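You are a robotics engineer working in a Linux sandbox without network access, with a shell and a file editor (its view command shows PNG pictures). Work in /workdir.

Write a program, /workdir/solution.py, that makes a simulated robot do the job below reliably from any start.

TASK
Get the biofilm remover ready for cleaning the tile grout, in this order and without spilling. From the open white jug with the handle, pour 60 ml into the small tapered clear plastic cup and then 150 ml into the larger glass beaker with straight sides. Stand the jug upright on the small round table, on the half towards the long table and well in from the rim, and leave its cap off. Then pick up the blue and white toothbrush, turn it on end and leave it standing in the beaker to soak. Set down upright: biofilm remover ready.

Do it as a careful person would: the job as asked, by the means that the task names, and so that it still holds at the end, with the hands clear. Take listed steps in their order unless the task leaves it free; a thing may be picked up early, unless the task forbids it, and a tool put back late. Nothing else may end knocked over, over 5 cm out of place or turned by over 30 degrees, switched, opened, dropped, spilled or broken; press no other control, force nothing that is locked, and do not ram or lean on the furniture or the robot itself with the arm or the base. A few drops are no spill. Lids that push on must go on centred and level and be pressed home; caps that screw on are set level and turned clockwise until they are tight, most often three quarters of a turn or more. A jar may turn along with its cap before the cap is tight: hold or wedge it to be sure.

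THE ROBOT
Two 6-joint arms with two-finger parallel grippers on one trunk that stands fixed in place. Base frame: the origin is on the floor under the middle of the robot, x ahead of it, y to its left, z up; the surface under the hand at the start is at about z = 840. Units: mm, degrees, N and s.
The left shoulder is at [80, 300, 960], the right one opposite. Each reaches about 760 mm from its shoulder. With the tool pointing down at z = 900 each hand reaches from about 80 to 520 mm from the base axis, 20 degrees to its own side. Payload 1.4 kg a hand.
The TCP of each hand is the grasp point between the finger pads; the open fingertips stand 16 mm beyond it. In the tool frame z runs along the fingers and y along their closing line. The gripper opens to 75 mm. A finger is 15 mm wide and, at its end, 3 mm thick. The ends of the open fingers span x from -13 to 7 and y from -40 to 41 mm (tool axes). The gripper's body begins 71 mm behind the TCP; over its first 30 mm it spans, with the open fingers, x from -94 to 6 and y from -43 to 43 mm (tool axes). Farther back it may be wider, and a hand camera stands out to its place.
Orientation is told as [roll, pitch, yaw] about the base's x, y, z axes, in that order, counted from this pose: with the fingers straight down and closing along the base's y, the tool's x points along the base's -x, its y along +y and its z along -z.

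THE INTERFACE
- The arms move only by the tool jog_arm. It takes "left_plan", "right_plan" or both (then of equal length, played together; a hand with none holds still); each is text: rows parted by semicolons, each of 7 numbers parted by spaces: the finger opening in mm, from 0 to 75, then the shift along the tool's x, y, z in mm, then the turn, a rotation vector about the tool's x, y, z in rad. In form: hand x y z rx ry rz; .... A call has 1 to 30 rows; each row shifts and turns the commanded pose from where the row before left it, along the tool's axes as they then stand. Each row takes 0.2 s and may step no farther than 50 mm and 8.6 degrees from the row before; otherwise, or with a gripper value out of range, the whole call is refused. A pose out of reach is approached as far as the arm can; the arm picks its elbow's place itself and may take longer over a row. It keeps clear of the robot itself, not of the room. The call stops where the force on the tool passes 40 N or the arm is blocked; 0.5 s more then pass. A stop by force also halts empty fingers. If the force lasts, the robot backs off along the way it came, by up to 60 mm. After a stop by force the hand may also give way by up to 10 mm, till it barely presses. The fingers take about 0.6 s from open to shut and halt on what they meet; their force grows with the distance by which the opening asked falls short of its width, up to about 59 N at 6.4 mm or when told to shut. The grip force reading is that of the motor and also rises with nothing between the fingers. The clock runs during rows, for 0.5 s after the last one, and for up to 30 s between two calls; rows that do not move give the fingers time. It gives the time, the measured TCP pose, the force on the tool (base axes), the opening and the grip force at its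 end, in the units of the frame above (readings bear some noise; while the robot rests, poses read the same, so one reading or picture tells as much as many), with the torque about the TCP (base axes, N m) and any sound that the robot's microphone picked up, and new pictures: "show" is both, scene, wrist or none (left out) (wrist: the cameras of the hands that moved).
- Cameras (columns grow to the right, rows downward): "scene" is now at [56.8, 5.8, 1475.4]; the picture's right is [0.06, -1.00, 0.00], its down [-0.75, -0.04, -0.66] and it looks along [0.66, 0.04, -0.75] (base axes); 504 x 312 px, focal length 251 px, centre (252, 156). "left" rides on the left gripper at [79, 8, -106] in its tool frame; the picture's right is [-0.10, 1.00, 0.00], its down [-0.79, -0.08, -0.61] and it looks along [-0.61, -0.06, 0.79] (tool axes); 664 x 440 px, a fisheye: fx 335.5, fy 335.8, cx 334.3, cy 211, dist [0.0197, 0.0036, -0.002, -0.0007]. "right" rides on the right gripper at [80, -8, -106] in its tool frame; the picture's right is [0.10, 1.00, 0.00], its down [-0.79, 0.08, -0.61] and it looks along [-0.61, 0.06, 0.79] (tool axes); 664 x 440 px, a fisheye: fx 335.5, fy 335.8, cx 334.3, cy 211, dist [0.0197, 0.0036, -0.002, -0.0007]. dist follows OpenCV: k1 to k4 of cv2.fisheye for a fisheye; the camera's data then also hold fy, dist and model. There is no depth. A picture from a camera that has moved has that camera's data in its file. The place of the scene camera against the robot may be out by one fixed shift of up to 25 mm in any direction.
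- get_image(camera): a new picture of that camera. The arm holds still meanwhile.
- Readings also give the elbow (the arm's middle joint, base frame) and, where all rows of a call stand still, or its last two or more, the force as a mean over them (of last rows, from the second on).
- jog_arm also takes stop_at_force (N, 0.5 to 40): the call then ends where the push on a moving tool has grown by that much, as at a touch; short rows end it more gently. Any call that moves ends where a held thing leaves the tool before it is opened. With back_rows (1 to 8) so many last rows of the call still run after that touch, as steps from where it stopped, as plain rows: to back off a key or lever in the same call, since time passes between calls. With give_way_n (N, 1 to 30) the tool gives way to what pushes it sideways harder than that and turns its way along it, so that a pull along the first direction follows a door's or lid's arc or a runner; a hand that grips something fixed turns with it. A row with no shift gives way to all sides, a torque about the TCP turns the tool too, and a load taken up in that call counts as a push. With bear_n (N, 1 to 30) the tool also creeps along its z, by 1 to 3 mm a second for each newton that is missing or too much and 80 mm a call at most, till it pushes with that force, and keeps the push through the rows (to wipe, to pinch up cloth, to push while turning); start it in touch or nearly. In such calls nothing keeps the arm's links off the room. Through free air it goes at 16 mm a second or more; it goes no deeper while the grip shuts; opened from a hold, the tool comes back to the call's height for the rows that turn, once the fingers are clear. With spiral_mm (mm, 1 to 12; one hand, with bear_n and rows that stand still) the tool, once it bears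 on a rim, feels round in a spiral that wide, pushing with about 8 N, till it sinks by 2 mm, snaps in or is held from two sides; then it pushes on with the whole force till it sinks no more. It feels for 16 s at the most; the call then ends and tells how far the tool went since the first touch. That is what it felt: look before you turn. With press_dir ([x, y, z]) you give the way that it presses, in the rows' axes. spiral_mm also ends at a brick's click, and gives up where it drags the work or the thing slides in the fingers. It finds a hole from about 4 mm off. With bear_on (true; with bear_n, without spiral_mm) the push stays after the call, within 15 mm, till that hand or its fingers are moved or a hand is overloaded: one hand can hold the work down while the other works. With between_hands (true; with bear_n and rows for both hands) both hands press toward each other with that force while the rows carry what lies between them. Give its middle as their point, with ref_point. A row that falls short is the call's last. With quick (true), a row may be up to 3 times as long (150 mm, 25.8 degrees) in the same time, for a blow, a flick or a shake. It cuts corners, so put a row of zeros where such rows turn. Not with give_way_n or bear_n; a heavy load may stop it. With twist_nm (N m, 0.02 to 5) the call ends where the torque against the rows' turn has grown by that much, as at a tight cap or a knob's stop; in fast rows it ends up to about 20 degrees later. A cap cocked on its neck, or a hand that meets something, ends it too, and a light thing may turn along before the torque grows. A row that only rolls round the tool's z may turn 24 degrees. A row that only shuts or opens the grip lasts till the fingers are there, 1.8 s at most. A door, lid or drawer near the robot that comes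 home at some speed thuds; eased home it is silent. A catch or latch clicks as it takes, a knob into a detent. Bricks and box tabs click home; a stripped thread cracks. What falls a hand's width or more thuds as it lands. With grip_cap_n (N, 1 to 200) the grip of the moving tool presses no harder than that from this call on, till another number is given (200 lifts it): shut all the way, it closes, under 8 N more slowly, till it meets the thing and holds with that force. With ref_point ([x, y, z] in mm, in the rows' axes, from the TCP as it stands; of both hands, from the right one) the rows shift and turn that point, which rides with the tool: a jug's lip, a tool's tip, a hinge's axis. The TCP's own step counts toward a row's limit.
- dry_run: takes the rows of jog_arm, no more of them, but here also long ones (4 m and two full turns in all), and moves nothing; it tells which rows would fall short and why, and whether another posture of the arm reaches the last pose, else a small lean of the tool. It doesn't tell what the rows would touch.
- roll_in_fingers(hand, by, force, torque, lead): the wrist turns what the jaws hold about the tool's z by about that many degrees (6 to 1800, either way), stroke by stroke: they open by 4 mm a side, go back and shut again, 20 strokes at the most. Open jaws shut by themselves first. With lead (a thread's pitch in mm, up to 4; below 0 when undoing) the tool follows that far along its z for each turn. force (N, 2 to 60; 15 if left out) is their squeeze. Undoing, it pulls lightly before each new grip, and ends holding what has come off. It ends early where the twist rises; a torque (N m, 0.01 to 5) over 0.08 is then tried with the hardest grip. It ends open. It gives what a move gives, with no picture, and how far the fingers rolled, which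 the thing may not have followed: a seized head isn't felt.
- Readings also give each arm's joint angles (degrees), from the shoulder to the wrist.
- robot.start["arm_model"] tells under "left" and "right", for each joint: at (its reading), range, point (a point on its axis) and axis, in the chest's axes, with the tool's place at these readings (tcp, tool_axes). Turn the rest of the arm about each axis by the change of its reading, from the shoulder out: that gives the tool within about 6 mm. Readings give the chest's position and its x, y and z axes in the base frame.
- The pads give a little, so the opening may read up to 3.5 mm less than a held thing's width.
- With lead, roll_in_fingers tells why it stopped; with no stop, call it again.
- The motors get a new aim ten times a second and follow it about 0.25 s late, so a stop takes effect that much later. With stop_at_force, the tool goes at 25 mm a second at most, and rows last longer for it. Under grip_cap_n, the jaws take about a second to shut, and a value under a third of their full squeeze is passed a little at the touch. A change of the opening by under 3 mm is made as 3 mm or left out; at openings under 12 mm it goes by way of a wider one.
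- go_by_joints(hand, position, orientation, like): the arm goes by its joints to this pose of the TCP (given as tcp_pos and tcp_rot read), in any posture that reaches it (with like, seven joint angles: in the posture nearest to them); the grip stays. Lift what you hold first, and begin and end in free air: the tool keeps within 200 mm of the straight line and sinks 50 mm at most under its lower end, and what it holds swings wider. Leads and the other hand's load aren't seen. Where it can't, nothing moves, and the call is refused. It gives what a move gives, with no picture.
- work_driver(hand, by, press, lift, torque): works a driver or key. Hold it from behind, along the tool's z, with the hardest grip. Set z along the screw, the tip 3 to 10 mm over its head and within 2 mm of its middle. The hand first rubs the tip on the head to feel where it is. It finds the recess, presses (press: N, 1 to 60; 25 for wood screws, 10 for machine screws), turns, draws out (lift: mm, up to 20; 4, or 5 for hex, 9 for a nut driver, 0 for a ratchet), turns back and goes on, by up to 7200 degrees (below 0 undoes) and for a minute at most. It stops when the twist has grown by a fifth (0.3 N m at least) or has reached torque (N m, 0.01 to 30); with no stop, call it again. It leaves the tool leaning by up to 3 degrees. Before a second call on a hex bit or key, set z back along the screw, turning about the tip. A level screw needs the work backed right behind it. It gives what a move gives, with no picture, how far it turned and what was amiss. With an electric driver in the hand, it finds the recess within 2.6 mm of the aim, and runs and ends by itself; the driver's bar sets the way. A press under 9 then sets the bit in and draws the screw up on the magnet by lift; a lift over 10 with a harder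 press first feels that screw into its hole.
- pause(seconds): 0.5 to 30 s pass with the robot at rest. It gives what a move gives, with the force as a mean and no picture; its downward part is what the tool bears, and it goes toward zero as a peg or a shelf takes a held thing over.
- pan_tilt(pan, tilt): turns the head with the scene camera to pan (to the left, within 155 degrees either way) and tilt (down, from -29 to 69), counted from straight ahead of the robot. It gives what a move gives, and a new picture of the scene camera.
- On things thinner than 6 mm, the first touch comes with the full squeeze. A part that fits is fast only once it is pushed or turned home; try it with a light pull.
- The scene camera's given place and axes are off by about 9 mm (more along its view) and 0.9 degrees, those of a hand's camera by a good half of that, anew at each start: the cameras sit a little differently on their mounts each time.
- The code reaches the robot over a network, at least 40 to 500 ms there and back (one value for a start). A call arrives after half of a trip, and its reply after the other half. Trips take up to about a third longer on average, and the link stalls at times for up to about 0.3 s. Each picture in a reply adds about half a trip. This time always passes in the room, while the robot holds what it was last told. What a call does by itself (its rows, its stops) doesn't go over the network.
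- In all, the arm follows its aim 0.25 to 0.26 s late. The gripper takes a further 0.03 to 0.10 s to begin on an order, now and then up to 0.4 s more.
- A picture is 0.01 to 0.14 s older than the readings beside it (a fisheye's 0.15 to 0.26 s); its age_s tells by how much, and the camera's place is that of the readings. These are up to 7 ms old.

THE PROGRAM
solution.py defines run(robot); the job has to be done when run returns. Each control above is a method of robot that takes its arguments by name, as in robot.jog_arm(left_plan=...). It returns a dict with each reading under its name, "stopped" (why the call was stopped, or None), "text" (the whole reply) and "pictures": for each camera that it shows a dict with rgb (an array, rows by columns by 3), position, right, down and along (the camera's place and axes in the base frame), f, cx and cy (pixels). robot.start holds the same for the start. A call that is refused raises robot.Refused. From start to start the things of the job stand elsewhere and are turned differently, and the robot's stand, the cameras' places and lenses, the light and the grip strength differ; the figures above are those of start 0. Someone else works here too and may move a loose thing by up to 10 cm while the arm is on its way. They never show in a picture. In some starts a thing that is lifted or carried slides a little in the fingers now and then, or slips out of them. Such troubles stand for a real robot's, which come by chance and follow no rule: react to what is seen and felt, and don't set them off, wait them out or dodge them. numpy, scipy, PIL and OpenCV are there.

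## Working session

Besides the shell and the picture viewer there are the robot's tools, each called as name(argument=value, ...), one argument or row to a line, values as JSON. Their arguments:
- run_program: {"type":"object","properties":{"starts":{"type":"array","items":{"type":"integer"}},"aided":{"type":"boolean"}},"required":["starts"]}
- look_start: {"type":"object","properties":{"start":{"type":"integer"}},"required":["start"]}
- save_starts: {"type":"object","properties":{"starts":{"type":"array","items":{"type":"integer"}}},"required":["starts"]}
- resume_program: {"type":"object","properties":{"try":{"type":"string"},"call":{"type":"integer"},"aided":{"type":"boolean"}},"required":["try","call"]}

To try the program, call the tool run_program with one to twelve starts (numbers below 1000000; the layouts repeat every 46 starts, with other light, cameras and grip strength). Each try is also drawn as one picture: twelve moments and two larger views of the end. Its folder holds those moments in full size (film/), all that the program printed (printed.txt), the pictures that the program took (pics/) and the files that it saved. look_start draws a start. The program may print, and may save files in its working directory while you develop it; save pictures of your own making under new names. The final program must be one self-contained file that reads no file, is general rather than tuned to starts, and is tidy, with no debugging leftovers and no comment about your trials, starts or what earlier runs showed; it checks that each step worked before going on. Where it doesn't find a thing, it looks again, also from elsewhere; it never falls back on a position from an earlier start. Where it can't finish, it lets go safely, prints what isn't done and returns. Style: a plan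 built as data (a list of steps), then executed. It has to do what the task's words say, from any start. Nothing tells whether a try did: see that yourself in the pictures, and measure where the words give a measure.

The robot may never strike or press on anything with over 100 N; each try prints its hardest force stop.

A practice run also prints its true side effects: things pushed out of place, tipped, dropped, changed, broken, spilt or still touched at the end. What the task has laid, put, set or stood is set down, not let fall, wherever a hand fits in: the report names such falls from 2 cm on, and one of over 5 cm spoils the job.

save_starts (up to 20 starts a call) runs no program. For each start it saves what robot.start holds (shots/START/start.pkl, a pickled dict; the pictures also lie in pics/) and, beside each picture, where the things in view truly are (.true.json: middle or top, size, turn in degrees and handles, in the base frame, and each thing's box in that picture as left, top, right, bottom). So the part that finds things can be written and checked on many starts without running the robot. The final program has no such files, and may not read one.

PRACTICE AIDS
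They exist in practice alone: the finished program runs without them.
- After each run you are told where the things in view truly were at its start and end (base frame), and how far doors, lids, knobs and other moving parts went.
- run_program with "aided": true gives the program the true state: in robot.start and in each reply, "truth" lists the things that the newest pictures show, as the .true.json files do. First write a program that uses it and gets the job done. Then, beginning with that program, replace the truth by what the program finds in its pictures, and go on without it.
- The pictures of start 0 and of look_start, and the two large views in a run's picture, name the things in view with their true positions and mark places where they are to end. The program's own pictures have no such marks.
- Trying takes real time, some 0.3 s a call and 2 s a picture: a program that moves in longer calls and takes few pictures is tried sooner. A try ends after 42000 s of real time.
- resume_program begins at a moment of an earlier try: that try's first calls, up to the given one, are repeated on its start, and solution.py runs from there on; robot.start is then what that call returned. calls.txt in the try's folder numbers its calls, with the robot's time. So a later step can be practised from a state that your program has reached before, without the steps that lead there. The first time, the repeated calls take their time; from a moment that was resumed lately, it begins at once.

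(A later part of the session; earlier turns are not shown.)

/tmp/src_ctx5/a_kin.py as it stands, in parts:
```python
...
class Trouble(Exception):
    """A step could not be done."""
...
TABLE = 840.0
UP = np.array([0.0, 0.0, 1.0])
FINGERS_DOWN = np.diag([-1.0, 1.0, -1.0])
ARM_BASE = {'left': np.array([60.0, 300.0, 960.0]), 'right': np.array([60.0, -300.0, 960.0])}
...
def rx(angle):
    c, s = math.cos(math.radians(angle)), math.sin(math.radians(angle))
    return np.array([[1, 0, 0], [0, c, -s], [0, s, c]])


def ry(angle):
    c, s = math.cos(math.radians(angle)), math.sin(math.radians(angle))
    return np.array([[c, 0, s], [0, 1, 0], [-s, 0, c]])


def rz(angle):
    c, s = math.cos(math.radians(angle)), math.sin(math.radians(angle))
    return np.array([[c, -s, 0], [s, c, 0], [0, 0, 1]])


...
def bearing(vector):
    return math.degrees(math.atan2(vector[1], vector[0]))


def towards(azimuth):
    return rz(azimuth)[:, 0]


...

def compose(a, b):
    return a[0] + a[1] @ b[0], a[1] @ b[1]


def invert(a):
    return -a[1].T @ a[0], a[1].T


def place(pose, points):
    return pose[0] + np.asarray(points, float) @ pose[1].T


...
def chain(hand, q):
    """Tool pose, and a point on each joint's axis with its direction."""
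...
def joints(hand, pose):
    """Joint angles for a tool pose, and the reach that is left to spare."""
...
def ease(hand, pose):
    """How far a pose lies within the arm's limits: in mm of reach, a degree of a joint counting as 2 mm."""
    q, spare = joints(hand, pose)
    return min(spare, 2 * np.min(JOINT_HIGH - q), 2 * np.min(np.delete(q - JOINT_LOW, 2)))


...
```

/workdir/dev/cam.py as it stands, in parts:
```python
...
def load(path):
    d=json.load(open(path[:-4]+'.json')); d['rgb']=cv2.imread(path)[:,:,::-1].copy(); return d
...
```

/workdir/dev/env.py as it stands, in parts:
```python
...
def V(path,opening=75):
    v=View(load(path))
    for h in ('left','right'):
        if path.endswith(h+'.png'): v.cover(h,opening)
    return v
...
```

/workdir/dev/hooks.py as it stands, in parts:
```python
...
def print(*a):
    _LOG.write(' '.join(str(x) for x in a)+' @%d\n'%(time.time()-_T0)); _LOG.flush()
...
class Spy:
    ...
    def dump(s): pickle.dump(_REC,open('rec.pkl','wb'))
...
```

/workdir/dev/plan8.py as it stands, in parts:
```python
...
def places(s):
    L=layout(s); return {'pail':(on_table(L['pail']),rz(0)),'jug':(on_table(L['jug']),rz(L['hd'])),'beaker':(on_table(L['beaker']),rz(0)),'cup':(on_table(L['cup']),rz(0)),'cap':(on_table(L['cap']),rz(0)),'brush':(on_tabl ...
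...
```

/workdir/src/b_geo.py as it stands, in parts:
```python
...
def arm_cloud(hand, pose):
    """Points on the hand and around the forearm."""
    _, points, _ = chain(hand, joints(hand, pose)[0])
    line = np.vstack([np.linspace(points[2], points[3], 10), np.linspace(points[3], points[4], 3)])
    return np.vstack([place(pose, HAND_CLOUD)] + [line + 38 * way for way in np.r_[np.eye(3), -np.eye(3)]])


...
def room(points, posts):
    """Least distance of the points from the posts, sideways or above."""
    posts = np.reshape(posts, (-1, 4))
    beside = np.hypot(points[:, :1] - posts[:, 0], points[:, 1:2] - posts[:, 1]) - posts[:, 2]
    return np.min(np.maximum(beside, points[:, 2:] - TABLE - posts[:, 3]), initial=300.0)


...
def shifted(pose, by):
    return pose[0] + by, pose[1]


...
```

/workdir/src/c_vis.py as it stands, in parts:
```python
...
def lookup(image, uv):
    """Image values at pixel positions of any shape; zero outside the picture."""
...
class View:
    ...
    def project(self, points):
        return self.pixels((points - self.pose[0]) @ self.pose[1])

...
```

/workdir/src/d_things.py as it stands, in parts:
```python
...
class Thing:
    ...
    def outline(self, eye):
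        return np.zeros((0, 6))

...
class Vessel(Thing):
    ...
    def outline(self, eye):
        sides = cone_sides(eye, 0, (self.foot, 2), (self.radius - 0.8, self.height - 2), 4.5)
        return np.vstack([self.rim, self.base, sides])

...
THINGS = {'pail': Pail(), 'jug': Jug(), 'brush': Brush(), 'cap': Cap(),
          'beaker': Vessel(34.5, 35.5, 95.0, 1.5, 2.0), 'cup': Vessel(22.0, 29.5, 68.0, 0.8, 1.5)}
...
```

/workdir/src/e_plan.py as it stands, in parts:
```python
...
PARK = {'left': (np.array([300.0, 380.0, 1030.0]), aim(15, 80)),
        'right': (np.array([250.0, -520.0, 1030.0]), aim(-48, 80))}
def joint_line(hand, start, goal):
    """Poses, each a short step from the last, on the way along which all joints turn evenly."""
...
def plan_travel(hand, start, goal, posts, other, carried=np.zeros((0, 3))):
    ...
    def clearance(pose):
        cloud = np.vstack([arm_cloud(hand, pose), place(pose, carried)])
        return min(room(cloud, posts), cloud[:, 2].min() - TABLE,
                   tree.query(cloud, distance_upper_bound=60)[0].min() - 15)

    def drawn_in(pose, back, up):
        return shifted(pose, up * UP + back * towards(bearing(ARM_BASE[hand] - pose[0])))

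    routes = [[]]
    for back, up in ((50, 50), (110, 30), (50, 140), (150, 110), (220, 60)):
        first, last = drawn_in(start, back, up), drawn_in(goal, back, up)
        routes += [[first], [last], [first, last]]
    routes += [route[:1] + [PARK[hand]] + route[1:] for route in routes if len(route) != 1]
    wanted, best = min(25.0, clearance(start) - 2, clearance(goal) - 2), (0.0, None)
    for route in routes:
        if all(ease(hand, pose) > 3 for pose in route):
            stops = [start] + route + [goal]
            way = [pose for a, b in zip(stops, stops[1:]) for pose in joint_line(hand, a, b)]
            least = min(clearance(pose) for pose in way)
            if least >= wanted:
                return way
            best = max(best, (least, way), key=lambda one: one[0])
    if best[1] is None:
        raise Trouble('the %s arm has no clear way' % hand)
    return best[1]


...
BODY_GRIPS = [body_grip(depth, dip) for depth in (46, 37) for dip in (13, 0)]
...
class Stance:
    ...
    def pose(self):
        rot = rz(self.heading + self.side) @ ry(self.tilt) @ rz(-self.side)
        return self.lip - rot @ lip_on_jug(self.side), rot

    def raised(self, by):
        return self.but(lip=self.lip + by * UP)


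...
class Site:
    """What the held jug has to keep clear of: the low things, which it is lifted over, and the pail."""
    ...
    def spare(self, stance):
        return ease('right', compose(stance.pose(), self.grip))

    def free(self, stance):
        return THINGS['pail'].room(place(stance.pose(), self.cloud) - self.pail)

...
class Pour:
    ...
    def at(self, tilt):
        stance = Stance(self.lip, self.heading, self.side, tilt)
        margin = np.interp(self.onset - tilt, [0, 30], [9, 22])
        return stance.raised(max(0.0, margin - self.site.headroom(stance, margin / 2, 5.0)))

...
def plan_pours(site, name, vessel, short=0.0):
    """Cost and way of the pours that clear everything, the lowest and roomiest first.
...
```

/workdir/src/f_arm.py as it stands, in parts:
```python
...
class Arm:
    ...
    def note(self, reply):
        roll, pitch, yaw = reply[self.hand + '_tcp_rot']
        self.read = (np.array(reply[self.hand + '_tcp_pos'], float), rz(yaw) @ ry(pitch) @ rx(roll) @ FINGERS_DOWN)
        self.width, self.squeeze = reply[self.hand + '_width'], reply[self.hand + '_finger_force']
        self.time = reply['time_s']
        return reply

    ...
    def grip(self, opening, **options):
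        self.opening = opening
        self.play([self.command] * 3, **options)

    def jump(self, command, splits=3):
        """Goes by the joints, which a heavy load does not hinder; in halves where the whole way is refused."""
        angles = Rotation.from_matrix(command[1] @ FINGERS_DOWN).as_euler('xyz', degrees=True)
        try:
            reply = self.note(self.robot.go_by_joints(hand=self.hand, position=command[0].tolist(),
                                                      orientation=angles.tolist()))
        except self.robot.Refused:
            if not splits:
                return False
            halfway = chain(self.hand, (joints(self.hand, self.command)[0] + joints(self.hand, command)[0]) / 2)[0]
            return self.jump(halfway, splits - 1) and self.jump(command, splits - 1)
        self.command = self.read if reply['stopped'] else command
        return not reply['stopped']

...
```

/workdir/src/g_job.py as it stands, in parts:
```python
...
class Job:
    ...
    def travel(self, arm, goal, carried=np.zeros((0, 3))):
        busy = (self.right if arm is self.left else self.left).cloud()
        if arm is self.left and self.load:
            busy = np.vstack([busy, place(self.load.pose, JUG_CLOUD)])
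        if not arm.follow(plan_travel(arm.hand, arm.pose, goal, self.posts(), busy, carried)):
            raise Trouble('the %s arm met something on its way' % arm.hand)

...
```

```bash
cd /workdir; cat dev/mk.sh dev/hooks.py dev/aid2.py dev/mock2.py dev/rec.py dev/env.py dev/pics.py
```

```text
#!/bin/bash
# mk.sh WATCHDOG extra.py...   builds solution.py with dev hooks
cd /workdir; W=$1; shift
(cat src/[a-z]_*.py; echo; echo "WATCHDOG=$W"; cat dev/hooks.py; for f in "$@"; do cat dev/$f; done) > solution.py


# ======================= development hooks (never in the final program)
import os, sys, time, pickle, threading, traceback
_wd=threading.Timer(WATCHDOG,lambda: os._exit(3)); _wd.daemon=True; _wd.start()
_T0=time.time(); _LOG=open('log.txt','w'); _REC=[]
np.set_printoptions(precision=1,suppress=True,linewidth=200)
def print(*a):
    _LOG.write(' '.join(str(x) for x in a)+' @%d\n'%(time.time()-_T0)); _LOG.flush()
TRUE=dict(pail=None,jug='biofilm remover jug',beaker='lab beaker',cup='dosing cup',brush='toothbrush',cap='jug cap')
class Spy:
    def __init__(s,robot):
        s._r=robot; s.start=robot.start; s.Refused=robot.Refused; s.n=0; s.truth={}; s.seen={}; s.eat(robot.start); s.job=None; pickle.dump(robot.start,open('start.pkl','wb'))
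    def eat(s,r):
        for t in r.get('truth') or []: s.truth[t['name']]=t; s.seen[t['name']]=s.n
    def __getattr__(s,name):
        f=getattr(s._r,name)
        def call(**k):
            s.n+=1
            assert s.n<1500
            try: r=f(**k)
            except s.Refused as e:
                _REC.append(dict(n=s.n,call=name,args=k,refused=str(e),stack=[])); print('%3d REFUSED'%s.n,name,e,k if name!='jog_arm' else ''); raise
            s.eat(r); s.last=r
            st=[x.name for x in traceback.extract_stack()[:-1] if x.name not in('<module>','call','run','_run')][-5:]
            rec={kk:v for kk,v in r.items() if kk not in('pictures','text')}; rec.update(n=s.n,call=name,args=k,stack=st,real=time.time()-_T0)
            j=s.job
            if j is not None: rec.update(places=dict(j.places),table=j.table,fix={a.hand:(a.offset,a.twist) for a in(j.left,j.right)},grip=j.load and j.load.grip,brush_grip=j.brush_grip,tag=getattr(j,'tag',None))
            _REC.append(rec)
            if s.n%4==0: s.dump()
            h=k.get('hand') or k.get('camera') or ('left' if 'left_plan' in k else 'right'); h=h if h!='scene' else 'right'
            if 'time_s' not in r: print('%3d %s %s'%(s.n,name,k),'/'.join(st[-4:])); return r
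            print('%3d t=%.1f %s %s'%(s.n,r['time_s'],name,h),'/'.join(st[-3:]),r[h+'_tcp_pos'],'w',r[h+'_width'],'F',r[h+'_force'],('STOPPED '+str(r['stopped'])) if r.get('stopped') else '')
            return r
        return call
    def dump(s): pickle.dump(_REC,open('rec.pkl','wb'))
def true_pose(spy,name):
    if name=='pail': return on_table(np.array(spy.truth['pail handle']['pivot'])),rz(0)
    t=spy.truth[TRUE[name]]
    return on_table(t['centre']),rz(t['yaw']+180*(name=='jug'))
def true_jug(spy,R0):
    t=spy.truth[TRUE['jug']]; c=np.array(t['centre']); hv=np.array(t['handles'][0])-c
    def res(w):
        R=turn(w)@R0
        return np.r_[R@[-28.5,0,84]-hv,1.5*wrap(bearing(-R[:,0])-t['yaw']),1.5*(math.degrees(math.acos(min(1,R[2,2])))-t['tilt'])]
    R=turn(least_squares(res,np.zeros(3)+1e-2).x)@R0
    return c-R@[0,0,98],R
_init=Job.__init__
def _init2(s,robot): _init(s,robot); robot.job=s
Job.__init__=_init2
_move=Load.move
def _move2(s,jug,borne=1.0):
    try: return _move(s,jug,borne)
    finally:
        p=s.pose; print('      load err',p[0]-jug[0],turn_of(p[1]@jug[1].T),'dq',joints('right',s.arm.read)[0]-joints('right',s.arm.as_read(compose(jug,s.grip)))[0],'borne',borne)
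Load.move=_move2
_run=run
def run(robot):
    spy=Spy(robot)
    try: _run(spy)
    except BaseException: print('## EXC',traceback.format_exc())
    finally: spy.dump(); print('## END')
# perception replaced by truth: for the mock only
def _find(s,name,views,radius=None): s.places[name]=true_pose(s.robot,name); return True
def _find_table(v): return (true_pose(SPY[0],'beaker')[0]+[72,-228,0],rz(45)),1.0
SPY=[]; _i3=Job.__init__
def _init3(s,robot): _i3(s,robot); SPY.append(robot)
Job.__init__=_init3; Job.find=_find; find_table=_find_table
match=lambda v,p,r:(np.zeros(3),0.0); level_by_planks=lambda *a:0.0
Job.close_look=lambda s,*a: True
in_hand=lambda v,jug,c:(jug,1.0)
Job.align=lambda s,*a: None
Job.dose=lambda s,pour,amount: [s.bring(x) for x in pour.stances()]
"""kinematic stand-in with things attached to the hand; catches exceptions and endless loops"""
import sys,pickle,json,copy,importlib.util,os,glob
sys.path.insert(0,'/workdir/dev')
exec(open('/workdir/src/a_kin.py').read())
def rpy(r): return rz(r[2])@ry(r[1])@rx(r[0])@FINGERS_DOWN
class Refused(Exception): pass
class Mock:
    Refused=Refused
    def __init__(s,st):
        s.start=pickle.load(open(f'/workdir/shots/{st}/start.pkl','rb')); th={}
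        for c in ['scene','left','right']:
            for t in json.load(open(f'/workdir/shots/{st}/pics/000_{c}.true.json'))['things']: th.setdefault(t['name'],t)
        b=th['lab beaker']['centre']; th.setdefault('jug cap',dict(name='jug cap',centre=[b[0]-27,b[1]-329,851],yaw=0,tilt=0))
        s.start['truth']=list(th.values()); s.d=copy.deepcopy(s.start); s.th={t['name']:t for t in s.d['truth']}; s.held=None
        s.cmd={h:(np.array(s.d[h+'_tcp_pos']),rpy(s.d[h+'_tcp_rot'])) for h in('left','right')}; s.open={'left':75,'right':75}
        s.P={n:(np.array(s.th[n]['centre']),rz(s.th[n]['yaw'])) for n in('biofilm remover jug','toothbrush')}
    def out(s,cam=None):
        for h in s.cmd:
            p=s.cmd[h]; w=s.open[h]
            if h=='right':
                if w<5 and not s.held:
                    n=min(s.P,key=lambda n:np.linalg.norm(s.P[n][0]-p[0])-60*(n[0]=='b')*(p[0][2]>900)+200*(n[0]=='b')*(p[0][2]<900)); s.held=(n,compose(invert(p),s.P[n]),14 if n[0]=='t' else 34 if p[0][2]>1000 else 60)
                if w>=5: s.held=None
                if s.held:
                    n,rel,w=s.held
                    if w==60:
                        q0=q=joints(h,p)[0]
                        for _ in range(6): q=q0+9*give(h,q,place(rel,[0,0,-43]))
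                        lo,hi=0,1
                        for k in np.linspace(1,0,41):
                            p=chain(h,q0+k*(q-q0))[0]
                            if place(compose(p,rel),[0,0,-98])[2]>839: break
                    c,R=s.P[n]=compose(p,rel)
                    s.th[n].update(centre=list(c),handles=[list(c+R@[28.5,0,84])],yaw=bearing(R[:,0]),tilt=math.degrees(math.acos(min(1,R[2,2]))))
            s.d[h+'_tcp_pos']=[round(float(x),1) for x in p[0]]; s.d[h+'_tcp_rot']=list(Rotation.from_matrix(p[1]@FINGERS_DOWN).as_euler('xyz',degrees=True)); s.d[h+'_width']=w; s.d[h+'_finger_force']=59*bool(s.held)
        s.d['time_s']+=1; r=dict(s.d); r['stopped']=None; r['pictures']={}
        if cam:
            pic=dict(s.start['pictures'][cam])
            if cam!='scene':
                t0=(np.array(s.start[cam+'_tcp_pos']),rpy(s.start[cam+'_tcp_rot'])); t=(np.array(s.d[cam+'_tcp_pos']),rpy(s.d[cam+'_tcp_rot']))
                c=compose(t,compose(invert(t0),(np.array(pic['position']),np.array([pic['right'],pic['down'],pic['along']]).T)))
                pic.update(position=c[0],right=c[1][:,0],down=c[1][:,1],along=c[1][:,2],rgb=np.full_like(pic['rgb'],90))
            r['pictures'][cam]=pic
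        return r
    def jog_arm(s,left_plan=None,right_plan=None,**k):
        for h,pl in (('left',left_plan),('right',right_plan)):
            if not pl: continue
            rows=pl.split(';'); assert len(rows)<=30
            for row in rows:
                v=np.array(row.split(),float); assert np.linalg.norm(v[1:4])<=50 and np.linalg.norm(v[4:])<=0.1501,row
                s.cmd[h]=compose(s.cmd[h],(v[1:4],turn(np.degrees(v[4:])))); s.open[h]=v[0]
                if ease(h,s.cmd[h])<-1: print('MOCK out of reach',h,s.cmd[h][0].round(),joints(h,s.cmd[h]))
        return s.out('left' if k.get('show') else None)
    def go_by_joints(s,hand,position,orientation,**k):
        s.cmd[hand]=(np.array(position),rpy(orientation)); return s.out()
    def pause(s,**k): return s.out()
    def get_image(s,camera): return {k:v for k,v in s.out(camera).items() if k in('stopped','truth','pictures')}
    def pan_tilt(s,**k): return s.out('scene')
if __name__=='__main__':
  for st in sys.argv[1:]:
    os.makedirs('/tmp/mock'+st,exist_ok=True); os.chdir('/tmp/mock'+st)
    sp=importlib.util.spec_from_file_location('sol','/workdir/solution.py'); m=importlib.util.module_from_spec(sp); sp.loader.exec_module(m)
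    m.run(Mock(int(st))); t=open('log.txt').read(); print(st,t[t.index('## EXC'):][-700:] if '## EXC' in t else 'OK '+t.split('\n')[-3][:12]+t.split('\n')[-2])
exec(open('/workdir/dev/env.py').read())
TRUE=dict(jug='biofilm remover jug',beaker='lab beaker',cup='dosing cup',brush='toothbrush',cap='jug cap')
from cam import with_pics
def REC(d): return with_pics(f'/workdir/runs/{d}')
def rpy(r): return rz(r[2])@ry(r[1])@rx(r[0])@FINGERS_DOWN
def readpose(r,h): return np.array(r[h+'_tcp_pos']),rpy(r[h+'_tcp_rot'])
def tr(r,n):
    for t in r.get('truth') or []:
        if t['name']==TRUE.get(n,n): return t
def true_jug(t,R0):
    c=np.array(t['centre']); hv=np.array(t['handles'][0])-c
    def res(w):
        R=turn(w)@R0
        return np.r_[R@[-28.5,0,84]-hv,1.5*wrap(bearing(-R[:,0])-t['yaw']),1.5*(math.degrees(math.acos(min(1,R[2,2])))-t['tilt'])]
    R=turn(least_squares(res,np.zeros(3)+1e-2).x)@R0
    return c-R@[0,0,98],R
def RV(d,n,R=None):
    """view of call n with the pose that the program believed, and the record"""
    R=R or REC(d); r=[x for x in R if x['n']==n][0]; cam=r['pic'][:-4].split('_')[-1]; v=View(load(r['pic']))
    if cam!='scene':
        last=[x for x in R if x['n']<=n and 'time_s' in x][-1]; v.read=readpose(last,cam); v.pivot=v.read[0]; v.cover(cam,last[cam+'_width'])
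        v.mount=compose(invert(v.read),v.reported); v.tool=compose(v.read,r['error'][cam]) if 'error' in r else (v.read[0]+r['fix'][cam][0],v.read[1]@r['fix'][cam][1]); v.pivot=v.tool[0]; v.pose=compose(v.tool,v.mount); v.time=last['time_s']
    return v,r
def truths(R,n):
    T={}
    for x in R:
        if x['n']<=n:
            for t in x.get('truth') or []: T[t['name']]=t
    out={k:(on_table(T[v]['centre']),rz(T[v]['yaw']+180*(k=='jug'))) for k,v in TRUE.items() if v in T}
    if 'pail handle' in T: out['pail']=(on_table(T['pail handle']['pivot']),rz(0))
    return out
def show(im,v,thing,pose,col=(0,255,0),sc=1,r=.7):
    eye=place(invert(pose),v.pose[0]); o=thing.outline(eye)
    if len(o): dots(im,v.project(place(pose,o[:,:3])),col,sc,r)
    else: dots(im,v.project(place(pose,thing.marks(eye)[0][1])),col,sc,r)
def crop(im,uv,w=100,h=None):
    h=h or w; u,v=np.clip(uv,[w,h],[im.shape[1]-w,im.shape[0]-h]).astype(int); return im[v-h:v+h,u-w:u+w].copy()
import sys,glob,time,json,pickle,os; sys.path.insert(0,'/workdir/dev')
exec(''.join(open(f).read() for f in sorted(glob.glob('/workdir/src/[a-f]_*.py'))))
from cam import load; from lay import layout
def V(path,opening=75):
    v=View(load(path))
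    for h in ('left','right'):
        if path.endswith(h+'.png'): v.cover(h,opening)
    return v
def bgr(v): return np.clip(v.rgb[:,:,::-1],0,255).astype(np.uint8).copy()
def dots(im,uv,col=(0,255,0),sc=1,r=1):
    for p in np.reshape(uv,(-1,2)):
        if np.abs(p).max()<5000: cv2.circle(im,(int((p[0]+.5)*sc*16),int((p[1]+.5)*sc*16)),int(r*16),col,-1,cv2.LINE_AA,4)
def sheet(ims,nc,path='/workdir/dev/g.png',sc=1):
    h=max(i.shape[0] for i in ims); w=max(i.shape[1] for i in ims)
    ims=[cv2.copyMakeBorder(i,0,h-i.shape[0],0,w-i.shape[1],0) for i in ims]
    while len(ims)%nc: ims.append(ims[0]*0)
    g=np.vstack([np.hstack(ims[i:i+nc]) for i in range(0,len(ims),nc)])
    cv2.imwrite(path,g if sc==1 else cv2.resize(g,None,fx=sc,fy=sc,interpolation=cv2.INTER_AREA))
np.set_printoptions(precision=1,suppress=True,linewidth=170)
"""pics.py ncol scale run:filter[:cam] ...  -> dev/g.png"""
exec(open('/workdir/dev/rec.py').read())
nc,sc=int(sys.argv[1]),float(sys.argv[2]); ims=[]
for a in sys.argv[3:]:
    d,f,*c=a.split(':')
    for r in REC(d):
        if 'pic' in r and (f=='' or any(x in r['stack'] or x==str(r['n']) for x in f.split(','))) and (not c or c[0] in r['pic'].split('/')[-1]):
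            im=cv2.imread(r['pic']); cv2.putText(im,'%s %d %s %s'%(d[4:],r['n'],r['pic'][-9:-4],'/'.join(r['stack'][-3:])),(3,16),0,0.55,(0,255,255),2); ims.append(im)
sheet(ims,nc,sc=sc); print(len(ims))
```

```bash
cd /workdir; cat dev/plan8.py dev/t_wall.py dev/cam.py; tail -12 /tmp/mock34/log.txt | cut -c1-200
```

```text
exec(open('/workdir/dev/env.py').read())
def places(s):
    L=layout(s); return {'pail':(on_table(L['pail']),rz(0)),'jug':(on_table(L['jug']),rz(L['hd'])),'beaker':(on_table(L['beaker']),rz(0)),'cup':(on_table(L['cup']),rz(0)),'cap':(on_table(L['cap']),rz(0)),'brush':(on_table(L['tb']),rz(L['tby']))},(on_table(L['beaker']+[72,-228]),rz(45))
if __name__=='__main__':
  for s in map(int,sys.argv[1:]) if sys.argv[1:] else range(46):
    P,table=places(s); row=[]; t0=time.time(); B=[]
    for g in BODY_GRIPS:
        site=Site(P,g); pl=[plan_pours(site,n,P[n][0]) for n in('cup','beaker')]; c=[p[0][0] if p else 999 for p in pl]; row.append('%3.0f/%3.0f'%tuple(c)); B.append((c[0]+.5*c[1],pl,site))
    _,pl,site=min(B,key=lambda b:b[0]); t1=time.time()
    posts=[p for n in P if n!='jug' for p in posts_of(n,P[n])]
    for n,p in zip(('cup','beaker'),pl):
        if not p: continue
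        p=p[0][1]; S=p.stances(); busy=np.vstack([np.vstack([place(x.pose(),JUG_CLOUD),arm_cloud('right',compose(x.pose(),site.grip))]) for x in S])
        w=plan_watch(posts_of(n,P[n])[0],busy,posts); e=place(w,CAMERA_ON_TOOL['left'])-P[n][0]
        row.append('| z%3.0f s%3d h%3.0f e%2.0f f%2.0f w az%3.0f d%3.0f h%3.0f'%(p.lip[2]-840,p.side,p.heading,min(map(site.spare,S)),min(99,min(map(site.free,S))),bearing(e)%360,np.hypot(*e[:2]),e[2]))
    print('%2d'%s,' '.join(row),'%.0f %.0fs'%(t1-t0,time.time()-t1),flush=True)
exec(open('/workdir/dev/rec.py').read())
def wall(v,ves,pose,far):
    az=bearing(place(invert(pose),v.pose[0]))+180*far; z=np.arange(ves.height,-1,-.5); a=np.radians(az+np.linspace(-60,60,61))
    r=ves.inner(z)[:,None]; return place(pose,np.dstack([r*np.cos(a),r*np.sin(a),z[:,None]+0*a]))
rows=[]
for d,name in [a.split(':') for a in sys.argv[1:]]:
    d='024_start'+d if d.isdigit() else d; R=REC(d); ves=THINGS[name]
    L=[r for r in R if 'pic' in r and r['pic'].endswith('left.png') and r.get('tag') and r['tag'][0]==name and r['tag'][1]!=42]
    v0,r=RV(d,L[0]['n'],R); pose,sc=locate(v0,ves,r['places'][name],30); G=[wall(v0,ves,pose,f) for f in(1,0)]
    P0=[lookup(v0.field('light'),v0.project(g)) for g in G]; ims=[]
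    for r in L[-13:]:
        v,_=RV(d,r['n'],R); P=[lookup(v.field('light'),v.project(g)) for g in G]
        D=[p-q for p,q in zip(P,P0)]; 
        c=lambda x: np.repeat(np.clip(128+x*500,0,255)[...,None],3,2)
        ch=lambda x: x[...,0]-x[...,1:].mean(2)
        im=np.hstack([c(ch(D[0])),c(D[0].mean(2)-np.median(D[0].mean(2)))]).astype(np.uint8)
        im=cv2.copyMakeBorder(im,200-im.shape[0],2,0,4,0); 
        for z in range(0,70,10): cv2.line(im,(0,198-2*z),(4,198-2*z),(0,255,255),1)
        cv2.putText(im,'%s %d'%(d[9:],r['n']),(8,12),0,0.4,(0,255,255),1); ims.append(im)
    ims+=[ims[0]*0]*(13-len(ims)); rows+=ims
sheet(rows,13,sc=1.2)
import json,cv2,numpy as np
from scipy.spatial.transform import Rotation as Rot
def load(path):
    d=json.load(open(path[:-4]+'.json')); d['rgb']=cv2.imread(path)[:,:,::-1].copy(); return d
def project(d,P):
    Q=(np.asarray(P,float)-d['position'])@np.array([d['right'],d['down'],d['along']]).T
    if d.get('model')=='fisheye':
        r=np.hypot(Q[...,0],Q[...,1])+1e-9; t=np.arctan2(r,Q[...,2]); k=d['dist']
        s=t*(1+k[0]*t**2+k[1]*t**4+k[2]*t**6+k[3]*t**8)/r
    else: s=1/Q[...,2]
    return np.stack([d['cx']+d['f']*s*Q[...,0],d['cy']+d.get('fy',d['f'])*s*Q[...,1]],-1)
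def sample(d,P,img=None):
    uv=project(d,P).astype(np.float32)
    return cv2.remap(d['rgb'] if img is None else img,uv[...,0],uv[...,1],cv2.INTER_CUBIC)
import glob,pickle
def with_pics(d):
    """recorded calls, each with 'pic' (path) where it took a picture"""
    rec=pickle.load(open(d+'/rec.pkl','rb')); pics=[p for p in sorted(glob.glob(d+'/pics/*.png')) if not p.split('/')[-1].startswith('000')]
    pics.sort(key=lambda p:int(p.split('/')[-1].split('_')[0])); k=0
    for r in rec:
        if (r['call'] in('get_image','pan_tilt') or r['args'].get('show')) and not r.get('refused') and k<len(pics): r['pic']=pics[k]; k+=1
    return rec
    ~~~~^^^^^^^^^^^^^^^^^
  File "/workdir/solution.py", line 1714, in soak_brush
    self.travel(arm, shifted(at(135), -50 * towards(azimuth)), place(invert(grip), BRUSH_CLOUD))
    ~~~~~~~~~~~^^^^^^^^^^^^^^^^^^^^^^^^^^^^^^^^^^^^^^^^^^^^^^^^^^^^^^^^^^^^^^^^^^^^^^^^^^^^^^^^^
  File "/workdir/solution.py", line 1354, in travel
    if not arm.follow(plan_travel(arm.hand, arm.pose, goal, self.posts(), busy, carried)):
                      ~~~~~~~~~~~^^^^^^^^^^^^^^^^^^^^^^^^^^^^^^^^^^^^^^^^^^^^^^^^^^^^^^^
  File "/workdir/solution.py", line 867, in plan_travel
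    raise Trouble('the %s arm has no clear way' % hand)
sol.Trouble: the right arm has no clear way
 @9
## END @9
```

```bash
cd /workdir; cat > dev/dbg_travel.py <<'E'
_pt=plan_travel
def plan_travel(hand,start,goal,posts,other,carried=np.zeros((0,3))):
    try: return _pt(hand,start,goal,posts,other,carried)
    except Trouble:
        pickle.dump((hand,start,goal,posts,other,carried),open('/tmp/travel.pkl','wb')); raise
E
dev/mk.sh 3000 aid2.py dbg_travel.py; python3 dev/mock2.py 34 2>/dev/null | tail -3
cat > /tmp/t.py <<'E'
exec(open('/workdir/dev/env.py').read())
hand,start,goal,posts,other,carried=pickle.load(open('/tmp/travel.pkl','rb'))
print(np.array(posts)[:6]); tree=cKDTree(other)
def cl(p):
    c=np.vstack([arm_cloud(hand,p),place(p,carried)]); return np.array([room(c,posts),c[:,2].min()-TABLE,tree.query(c)[0].min()-15])
print(start[0],joints(hand,start),goal[0],joints(hand,goal))
for p in [start]+joint_line(hand,start,goal): print(p[0],cl(p))
E
python3 /tmp/t.py
```

```text
 @10
## END @10

[[ 823.  -204.   116.   182. ]
 [ 594.  -297.    22.    22. ]
 [ 621.    32.    37.    95. ]
 [ 758.    20.    31.    68. ]
 [ 584.6 -174.2   37.   190. ]
 [ 618.6 -172.5   34.   190. ]]
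[553.2 -42.7 902.2] (array([  32.6,   51. ,   52.2,   61.7,    2.8, -110.8]), 28.815507528596072) [ 586.5  -21.1 1101.3] (array([ 21.1,  23.5,  85.3, -10. , -26.3,  -4. ]), 97.40017043098055)
[553.2 -42.7 902.2] [ 4.2 37.4 51.5]
[558.4 -42.3 907.7] [-4.2 41.3 45.1]
[563.3 -41.9 913.5] [-13.   45.7  36.4]
[567.9 -41.3 919.5] [-18.2  50.7  31.1]
[572.3 -40.6 925.7] [-20.   55.8  28.4]
[576.3 -39.8 932.3] [-19.7  55.9  31.5]
[580.1 -38.8 939.1] [-22.   55.6  36.4]
[583.6 -37.7 946.3] [-23.9  55.2  44.4]
[586.8 -36.4 953.8] [-22.9  54.8  48.6]
[589.7 -35.1 961.7] [-26.5  54.7  50.2]
[592.2 -33.7 970.1] [-28.8  55.1  54. ]
[594.4 -32.2 978.8] [-27.   56.1  57.8]
[596.2 -30.7 988. ] [-23.3  57.8  60.6]
[597.7 -29.2 997.6] [-18.7  60.5  58.9]
[ 598.7  -27.7 1007.7] [-13.6  64.1  58.6]
[ 599.2  -26.3 1018.2] [-8.  68.9 59.9]
[ 599.2  -25.  1029.1] [-1.8 74.8 61.4]
[ 598.6  -23.9 1040.3] [ 4.8 81.9 63.7]
[ 597.5  -22.8 1052. ] [11.8 90.2 66. ]
[ 595.8  -22.  1064. ] [19.3 99.7 67.5]
[ 593.4  -21.5 1076.2] [ 27.1 110.4  67.4]
[ 590.3  -21.2 1088.7] [ 27.2 122.2  68. ]
[ 586.5  -21.1 1101.3] [ 40. 135.  68.]
```

```bash
cd /workdir; cat > /tmp/t.py <<'E'
exec(open('/workdir/dev/env.py').read())
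hand,start,goal,posts,other,carried=pickle.load(open('/tmp/travel.pkl','rb'))
tree=cKDTree(other)
def cl(p):
    c=np.vstack([arm_cloud(hand,p),place(p,carried)]); return np.array([room(c,posts),c[:,2].min()-TABLE,tree.query(c)[0].min()-15])
def drawn_in(pose, back, up): return shifted(pose, up * UP + back * towards(bearing(ARM_BASE[hand] - pose[0])))
for back, up in ((0,60),(50, 50), (110, 30), (50, 140), (150, 110), (220, 60)):
    f=drawn_in(start,back,up); print(back,up,ease(hand,f),joints(hand,f)[0],np.min([cl(p) for p in joint_line(hand,start,f)],0),np.min([cl(p) for p in joint_line(hand,f,goal)],0))
E
python3 /tmp/t.py
```

```text
0 60 5.000181595287927 [  32.6   55.7   29.7   79.6    2.8 -110.8] [11.6 68.  45.6] [-12.4  87.5  24.5]
50 50 15.425746635421518 [  33.2   36.1   66.6   62.4    2.9 -110.3] [-2.  64.  70.6] [-14.8  75.6  55.4]
110 30 17.11238665425097 [  34.1   22.3   92.    50.8    3.1 -109.4] [-11.7  49.6  70.4] [-21.1  64.1  65.9]
50 140 -4.1960590704611604 [  33.2   45.    29.9   90.1    2.9 -110.3] [ 2.  66.5 53.7] [-12.1 112.4  56.7]
150 110 18.559020102885597 [  34.8   12.5   86.6   66.     3.3 -108.7] [-15.2  62.3  67.2] [-1.8 98.5 66.3]
220 60 22.08586920578412 [  36.6   -2.3  114.1   53.4    3.8 -107. ] [-11.4  55.3  67.6] [25.8 83.1 64.7]
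```

```bash
cd /workdir; python3 - <<'E'
import re
p='src/e_plan.py'; s=open(p).read()
old=s[s.index("    routes = [[]]\n"):s.index("    if best[1] is None:\n        raise Trouble('the %s arm has no clear way'")]
new='''    def leg(a, b):
        key = id(a), id(b)
        if key not in legs:
            way = joint_line(hand, a, b)
            legs[key] = way, min(map(clearance, way))
        return legs[key]

    detours = ((0, 60), (50, 50), (110, 30), (50, 140), (150, 110), (220, 60))
    firsts, lasts = ([[]] + [[pose] for pose in (drawn_in(end, *detour) for detour in detours) if ease(hand, pose) > 3]
                     for end in (start, goal))
    routes = sorted(([start] + first + middle + last + [goal] for first in firsts for last in lasts
                     for middle in ([], [PARK[hand]])),
                    key=lambda stops: sum(30 + np.linalg.norm(b[0] - a[0]) for a, b in zip(stops, stops[1:])))
    wanted, best, legs = min(25.0, clearance(start) - 2, clearance(goal) - 2), (0.0, None), {}
    for stops in routes:
        ways, rooms = zip(*(leg(a, b) for a, b in zip(stops, stops[1:])))
        if min(rooms) >= wanted:
            return sum(ways, [])
        best = max(best, (min(rooms), sum(ways, [])), key=lambda one: one[0])
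'''
s=s.replace(old,new); open(p,'w').write(s)
p='src/a_kin.py'; s=open(p).read()
s=s.replace('''def compose(a, b):''','''def from_angles(roll, pitch, yaw):
    return rz(yaw) @ ry(pitch) @ rx(roll) @ FINGERS_DOWN


def angles_of(rot):
    """Roll, pitch and yaw of a tool rotation; sound also where the fingers are level."""
    m = rot @ FINGERS_DOWN
    yaw, pitch = bearing(m[:, 0]), math.degrees(math.atan2(-m[2, 0], math.hypot(m[0, 0], m[1, 0])))
    return [bearing((ry(-pitch) @ rz(-yaw) @ m)[1:, 1]), pitch, yaw]


def compose(a, b):''')
open(p,'w').write(s)
p='src/f_arm.py'; s=open(p).read()
s=s.replace('''        roll, pitch, yaw = reply[self.hand + '_tcp_rot']
        self.read = (np.array(reply[self.hand + '_tcp_pos'], float), rz(yaw) @ ry(pitch) @ rx(roll) @ FINGERS_DOWN)
''','''        self.read = np.array(reply[self.hand + '_tcp_pos'], float), from_angles(*reply[self.hand + '_tcp_rot'])
''')
s=s.replace('''        angles = Rotation.from_matrix(command[1] @ FINGERS_DOWN).as_euler('xyz', degrees=True)
''','')
s=s.replace("orientation=angles.tolist()","orientation=angles_of(command[1])")
open(p,'w').write(s)
p='dev/mock2.py'; s=open(p).read()
s=s.replace("list(Rotation.from_matrix(p[1]@FINGERS_DOWN).as_euler('xyz',degrees=True))","angles_of(p[1])")
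open(p,'w').write(s)
E
dev/mk.sh 3000 aid2.py; time python3 dev/mock2.py 34 | tail -3
cat > /tmp/t.py <<'E'
exec(open('/workdir/dev/plan8.py').read().split("if __name__")[0])
from scipy.spatial import Delaunay
def hull_hit(eye,pts):
    rays=eye+(pts-eye)[:,None]*np.linspace(0,1,60)[:,None]
    body=(np.abs(rays[...,0])<63)&(np.abs(rays[...,1])<32)&(rays[...,2]>0)&(rays[...,2]<145)
    return body.any(1)
v=V('/workdir/shots/0/pics/000_right.png',62)
st=pickle.load(open('/workdir/shots/0/start.pkl','rb')); mount=compose(invert((np.array(st['right_tcp_pos']),from_angles(*st['right_tcp_rot']))),v.reported)
for s in (0,1,2,3,5,6,8,9,12,19,31):
    P,table=places(s); B=[]
    for g in BODY_GRIPS:
        site=Site(P,g); pl=[plan_pours(site,n,P[n][0]) for n in('cup','beaker')]; c=[p[0][0] if p else 999 for p in pl]; B.append((c[0]+.5*c[1]-1.2*g[0][0]+.3*g[0][2],pl,site))
    _,pl,site=min(B,key=lambda b:b[0]); row=[]
    for n,p in zip(('cup','beaker'),pl):
        p=p[0][1]; row.append('| %s side %d hd %.0f'%(n,p.side,p.heading))
        for t in (15,30,42,p.onset-9,p.onset+3):
            J=p.at(t).pose(); v.pose=compose(compose(J,site.grip),mount); o=place(P[n],THINGS[n].outline(v.pose[0]-P[n][0])[:,:3])
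            a=lookup(v.open,v.project(o))>.5; h=hull_hit(place(invert(J),v.pose[0]),place(invert(J),o)); row.append('%2.0f/%2.0f'%(99*a.mean(),99*(a&~h).mean()))
    print(s,site.grip[0].round(),' '.join(row))
E
python3 /tmp/t.py
```

```text
 @8
## END @8

0 [-18.   0. 122.] | cup side 80 hd 3  0/ 0 78/35 99/51 59/26 61/10 | beaker side 90 hd 22  0/ 0 47/29 99/66 68/45 71/40
1 [-18.   0. 110.] | cup side 90 hd -1  0/ 0 99/64 99/77 32/31 32/ 2 | beaker side 90 hd 22  1/ 1 63/46 99/89 51/49 47/27
2 [-18.   0. 122.] | cup side 70 hd -2  0/ 0 75/16 99/28 75/16 66/ 7 | beaker side 90 hd 20  0/ 0 64/39 99/61 68/45 71/40
3 [-18.   0. 110.] | cup side 90 hd 3  0/ 0 99/64 99/77 32/31 33/ 4 | beaker side 90 hd 22  1/ 1 63/46 99/96 54/50 47/27
5 [-18.   0. 110.] | cup side 90 hd -5  0/ 0 99/64 99/75 47/43 32/ 4 | beaker side 90 hd 22  1/ 1 63/46 99/96 51/49 47/27
6 [-26.   0. 122.] | cup side 70 hd -2  0/ 0 74/30 99/42 78/26 68/17 | beaker side 90 hd 20  0/ 0 61/40 99/66 72/47 75/42
8 [-18.   0. 122.] | cup side 65 hd -4  0/ 0 73/ 1 99/16 85/ 9 71/ 0 | beaker side 90 hd 22  0/ 0 64/40 99/61 68/45 71/40
9 [-26.   0. 122.] | cup side 75 hd 1  0/ 0 74/33 99/46 69/24 64/22 | beaker side 90 hd 20  0/ 0 62/41 99/67 72/47 75/42
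12 [-18.   0. 110.] | cup side 90 hd -12  0/ 0 99/64 99/77 32/31 32/ 2 | beaker side 90 hd 16  1/ 1 75/50 99/96 57/54 47/27
19 [-18.   0. 122.] | cup side 70 hd -3  0/ 0 75/16 99/28 75/16 68/ 0 | beaker side 90 hd 21  0/ 0 64/39 99/61 68/45 71/40
31 [-18.   0. 110.] | cup side 90 hd 10  0/ 0 99/63 99/77 32/31 32/ 2 | beaker side 90 hd 22  1/ 1 63/46 99/97 57/53 47/27
real	0m9.156s
user	0m9.275s
sys	0m0.068s
```

```bash
cd /workdir; python3 dev/mock2.py 34 | head -20;  python3 - <<'E'
s=open('/tmp/t.py').read()
s=s.replace("for t in (15,30,42,p.onset-9,p.onset+3):","for t,up in ((42,0),(42,25),(42,50),(50,0),(50,25),(50,50)):").replace("J=p.at(t).pose()","J=p.at(t).raised(up).pose()").replace("row.append('%2.0f/%2.0f'%(99*a.mean(),99*(a&~h).mean()))","row.append('%2.0f(%2.0f)'%(99*(a&~h).mean(),min(99,site.spare(p.at(t).raised(up)),site.free(p.at(t).raised(up)))))")
exec(s)
E
```

```text
34 step(job, *arguments)
    ~~~~^^^^^^^^^^^^^^^^^
  File "/workdir/solution.py", line 1728, in soak_brush
    self.travel(arm, shifted(at(135), -50 * towards(azimuth)), place(invert(grip), BRUSH_CLOUD))
    ~~~~~~~~~~~^^^^^^^^^^^^^^^^^^^^^^^^^^^^^^^^^^^^^^^^^^^^^^^^^^^^^^^^^^^^^^^^^^^^^^^^^^^^^^^^^
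  File "/workdir/solution.py", line 1368, in travel
    if not arm.follow(plan_travel(arm.hand, arm.pose, goal, self.posts(), busy, carried)):
                      ~~~~~~~~~~~^^^^^^^^^^^^^^^^^^^^^^^^^^^^^^^^^^^^^^^^^^^^^^^^^^^^^^^
  File "/workdir/solution.py", line 883, in plan_travel
    raise Trouble('the %s arm has no clear way' % hand)
sol.Trouble: the right arm has no clear way
 @9
## END @9

0 [-18.   0. 122.] | cup side 80 hd 3 51(23) 66(21) 75(18) 50(21) 66(19) 79(15) | beaker side 90 hd 22 66(59) 67(57) 51(53) 63(47) 74(45) 78(42)
1 [-18.   0. 110.] | cup side 90 hd -1 77(28) 93(26) 99(23) 73(27) 93(25) 99(21) | beaker side 90 hd 22 89(56) 95(49) 74(47) 86(44) 99(39) 89(35)
2 [-18.   0. 122.] | cup side 70 hd -2 28(16) 43(12) 51( 7) 25(15) 45(12) 63( 5) | beaker side 90 hd 20 61(62) 72(60) 57(58) 57(49) 72(47) 80(45)
3 [-18.   0. 110.] | cup side 90 hd 3 77(26) 94(24) 99(21) 73(25) 94(23) 99(19) | beaker side 90 hd 22 96(53) 87(47) 65(47) 88(44) 99(38) 89(35)
5 [-18.   0. 110.] | cup side 90 hd -5 75(20) 93(18) 99(12) 74(20) 93(17) 99(11) | beaker side 90 hd 22 96(53) 87(47) 65(47) 88(44) 99(38) 89(35)
6 [-26.   0. 122.] | cup side 70 hd -2 42(17) 58(15) 59( 9) 40(16) 59(14) 73( 7) | beaker side 90 hd 20 66(62) 77(60) 70(58) 66(49) 78(47) 89(45)
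8 [-18.   0. 122.] | cup side 65 hd -4 16(11) 32( 8) 40( 2) 15(10) 31( 8) 45( 1) | beaker side 90 hd 22 61(57) 72(57) 58(55) 57(47) 72(45) 80(43)
9 [-26.   0. 122.] | cup side 75 hd 1 46(10) 62( 8) 64( 6) 45( 8) 62( 6) 75( 3) | beaker side 90 hd 20 67(63) 76(61) 70(59) 66(51) 78(49) 90(47)
12 [-18.   0. 110.] | cup side 90 hd -12 77(12) 93(11) 99(11) 73(13) 93(11) 99(11) | beaker side 90 hd 16 96(63) 86(56) 66(56) 98(51) 93(46) 80(46)
19 [-18.   0. 122.] | cup side 70 hd -3 28( 4) 43( 2) 51( 2) 25( 6) 45( 2) 63( 2) | beaker side 90 hd 21 61(61) 72(59) 57(57) 57(49) 72(47) 80(45)
31 [-18.   0. 110.] | cup side 90 hd 10 77(31) 93(29) 99(24) 73(29) 93(27) 99(22) | beaker side 90 hd 22 97(53) 87(47) 65(47) 99(40) 92(35) 80(35)
```

```bash
cd /workdir; cat > /tmp/t2.py <<'E'
exec(open('/workdir/dev/env.py').read())
hand,start,goal,posts,other,carried=pickle.load(open('/tmp/travel.pkl','rb'))
tree=cKDTree(other)
def cl(p):
    c=np.vstack([arm_cloud(hand,p),place(p,carried)]); return np.array([room(c,posts[2:3]),room(c,posts[4:7]),room(c,posts),c[:,2].min()-TABLE,tree.query(c)[0].min()-15])
def drawn_in(pose, back, up): return shifted(pose, up * UP + back * towards(bearing(ARM_BASE[hand] - pose[0])))
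print(place(start,carried)[[0,-1]])
f=drawn_in(start,0,60)
for back, up in ((0,60),(50, 50), (110, 30), (50, 140), (150, 110), (220, 60)):
    g=drawn_in(goal,back,up); print(back,up,ease(hand,g),joints(hand,g)[0],np.min([cl(p) for p in joint_line(hand,f,g)],0),np.min([cl(p) for p in joint_line(hand,g,goal)],0))
print(np.min([cl(p) for p in joint_line(hand,f,PARK['right'])],0))
E
python3 /tmp/t2.py
```

```text
[[ 504.    -2.1  890. ]
 [ 657.7 -113.8  890. ]]
0 60 63.056957525536234 [ 21.1  24.   71.    3.9 -26.3  -4. ] [ 26.3  -3.1  -3.1 101.6  26.5] [ 40.  42.  40. 135.  68.]
50 50 107.56527769320883 [ 20.2  12.1  89.1  -2.2 -27.1  -4.1] [ 27.1  -6.8  -6.8 102.4  30.2] [ 40.   42.8  40.  135.   68. ]
110 30 119.13678544410791 [ 18.9  -0.9 107.9  -7.9 -28.4  -4.4] [ 28.1 -13.7 -13.7 103.4  33.7] [ 40.   42.8  40.  135.   68. ]
50 140 43.31987064131988 [ 20.2  17.4  61.1  20.5 -27.1  -4.1] [ 30.5  -7.2  -7.2 105.8  30.2] [ 40.   42.8  40.  135.   68. ]
150 110 116.78021063464159 [ 17.7  -7.5  95.6  11.1 -29.6  -4.6] [ 32.8 -23.1 -23.1 108.1  38.4] [ 40.   42.8  40.  135.   68. ]
220 60 110.7439101280029 [ 14.6 -24.4 119.1   4.9 -32.6  -5.2] [ 34.3 -30.  -30.  109.5  42.1] [ 40.   42.8  40.  135.   68. ]
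[ 43.5 -31.7 -31.7 101.8  54.1]
```

```bash
cd /workdir; python3 - <<'E'
p='src/e_plan.py'; s=open(p).read()
s=s.replace('''    routes = sorted(([start] + first + middle + last + [goal] for first in firsts for last in lasts
                     for middle in ([], [PARK[hand]])),
                    key=lambda stops: sum(30 + np.linalg.norm(b[0] - a[0]) for a, b in zip(stops, stops[1:])))
''','''    halfway = (joints(hand, start)[0] + joints(hand, goal)[0]) / 2 + [0, -10, -10, 0, 0, 0]
    scattered = [chain(hand, q)[0] for q in halfway + np.random.default_rng(0).normal(0, 20, (24, 6))]
    middles = [[], [PARK[hand]]] + [[pose] for pose in scattered if ease(hand, pose) > 3 and clearance(pose) > 40]
    routes = sorted(([start] + first + middle + last + [goal] for first in firsts for middle in middles for last in lasts),
                    key=lambda stops: sum(50 + np.linalg.norm(b[0] - a[0]) for a, b in zip(stops, stops[1:])))
''')
open(p,'w').write(s)
E
dev/mk.sh 3000 aid2.py dbg_travel.py; time python3 dev/mock2.py 34 | tail -3
```

```text
34 OK 114 t=114.0 ## END @14
real	0m14.845s
user	0m14.885s
sys	0m0.147s
```

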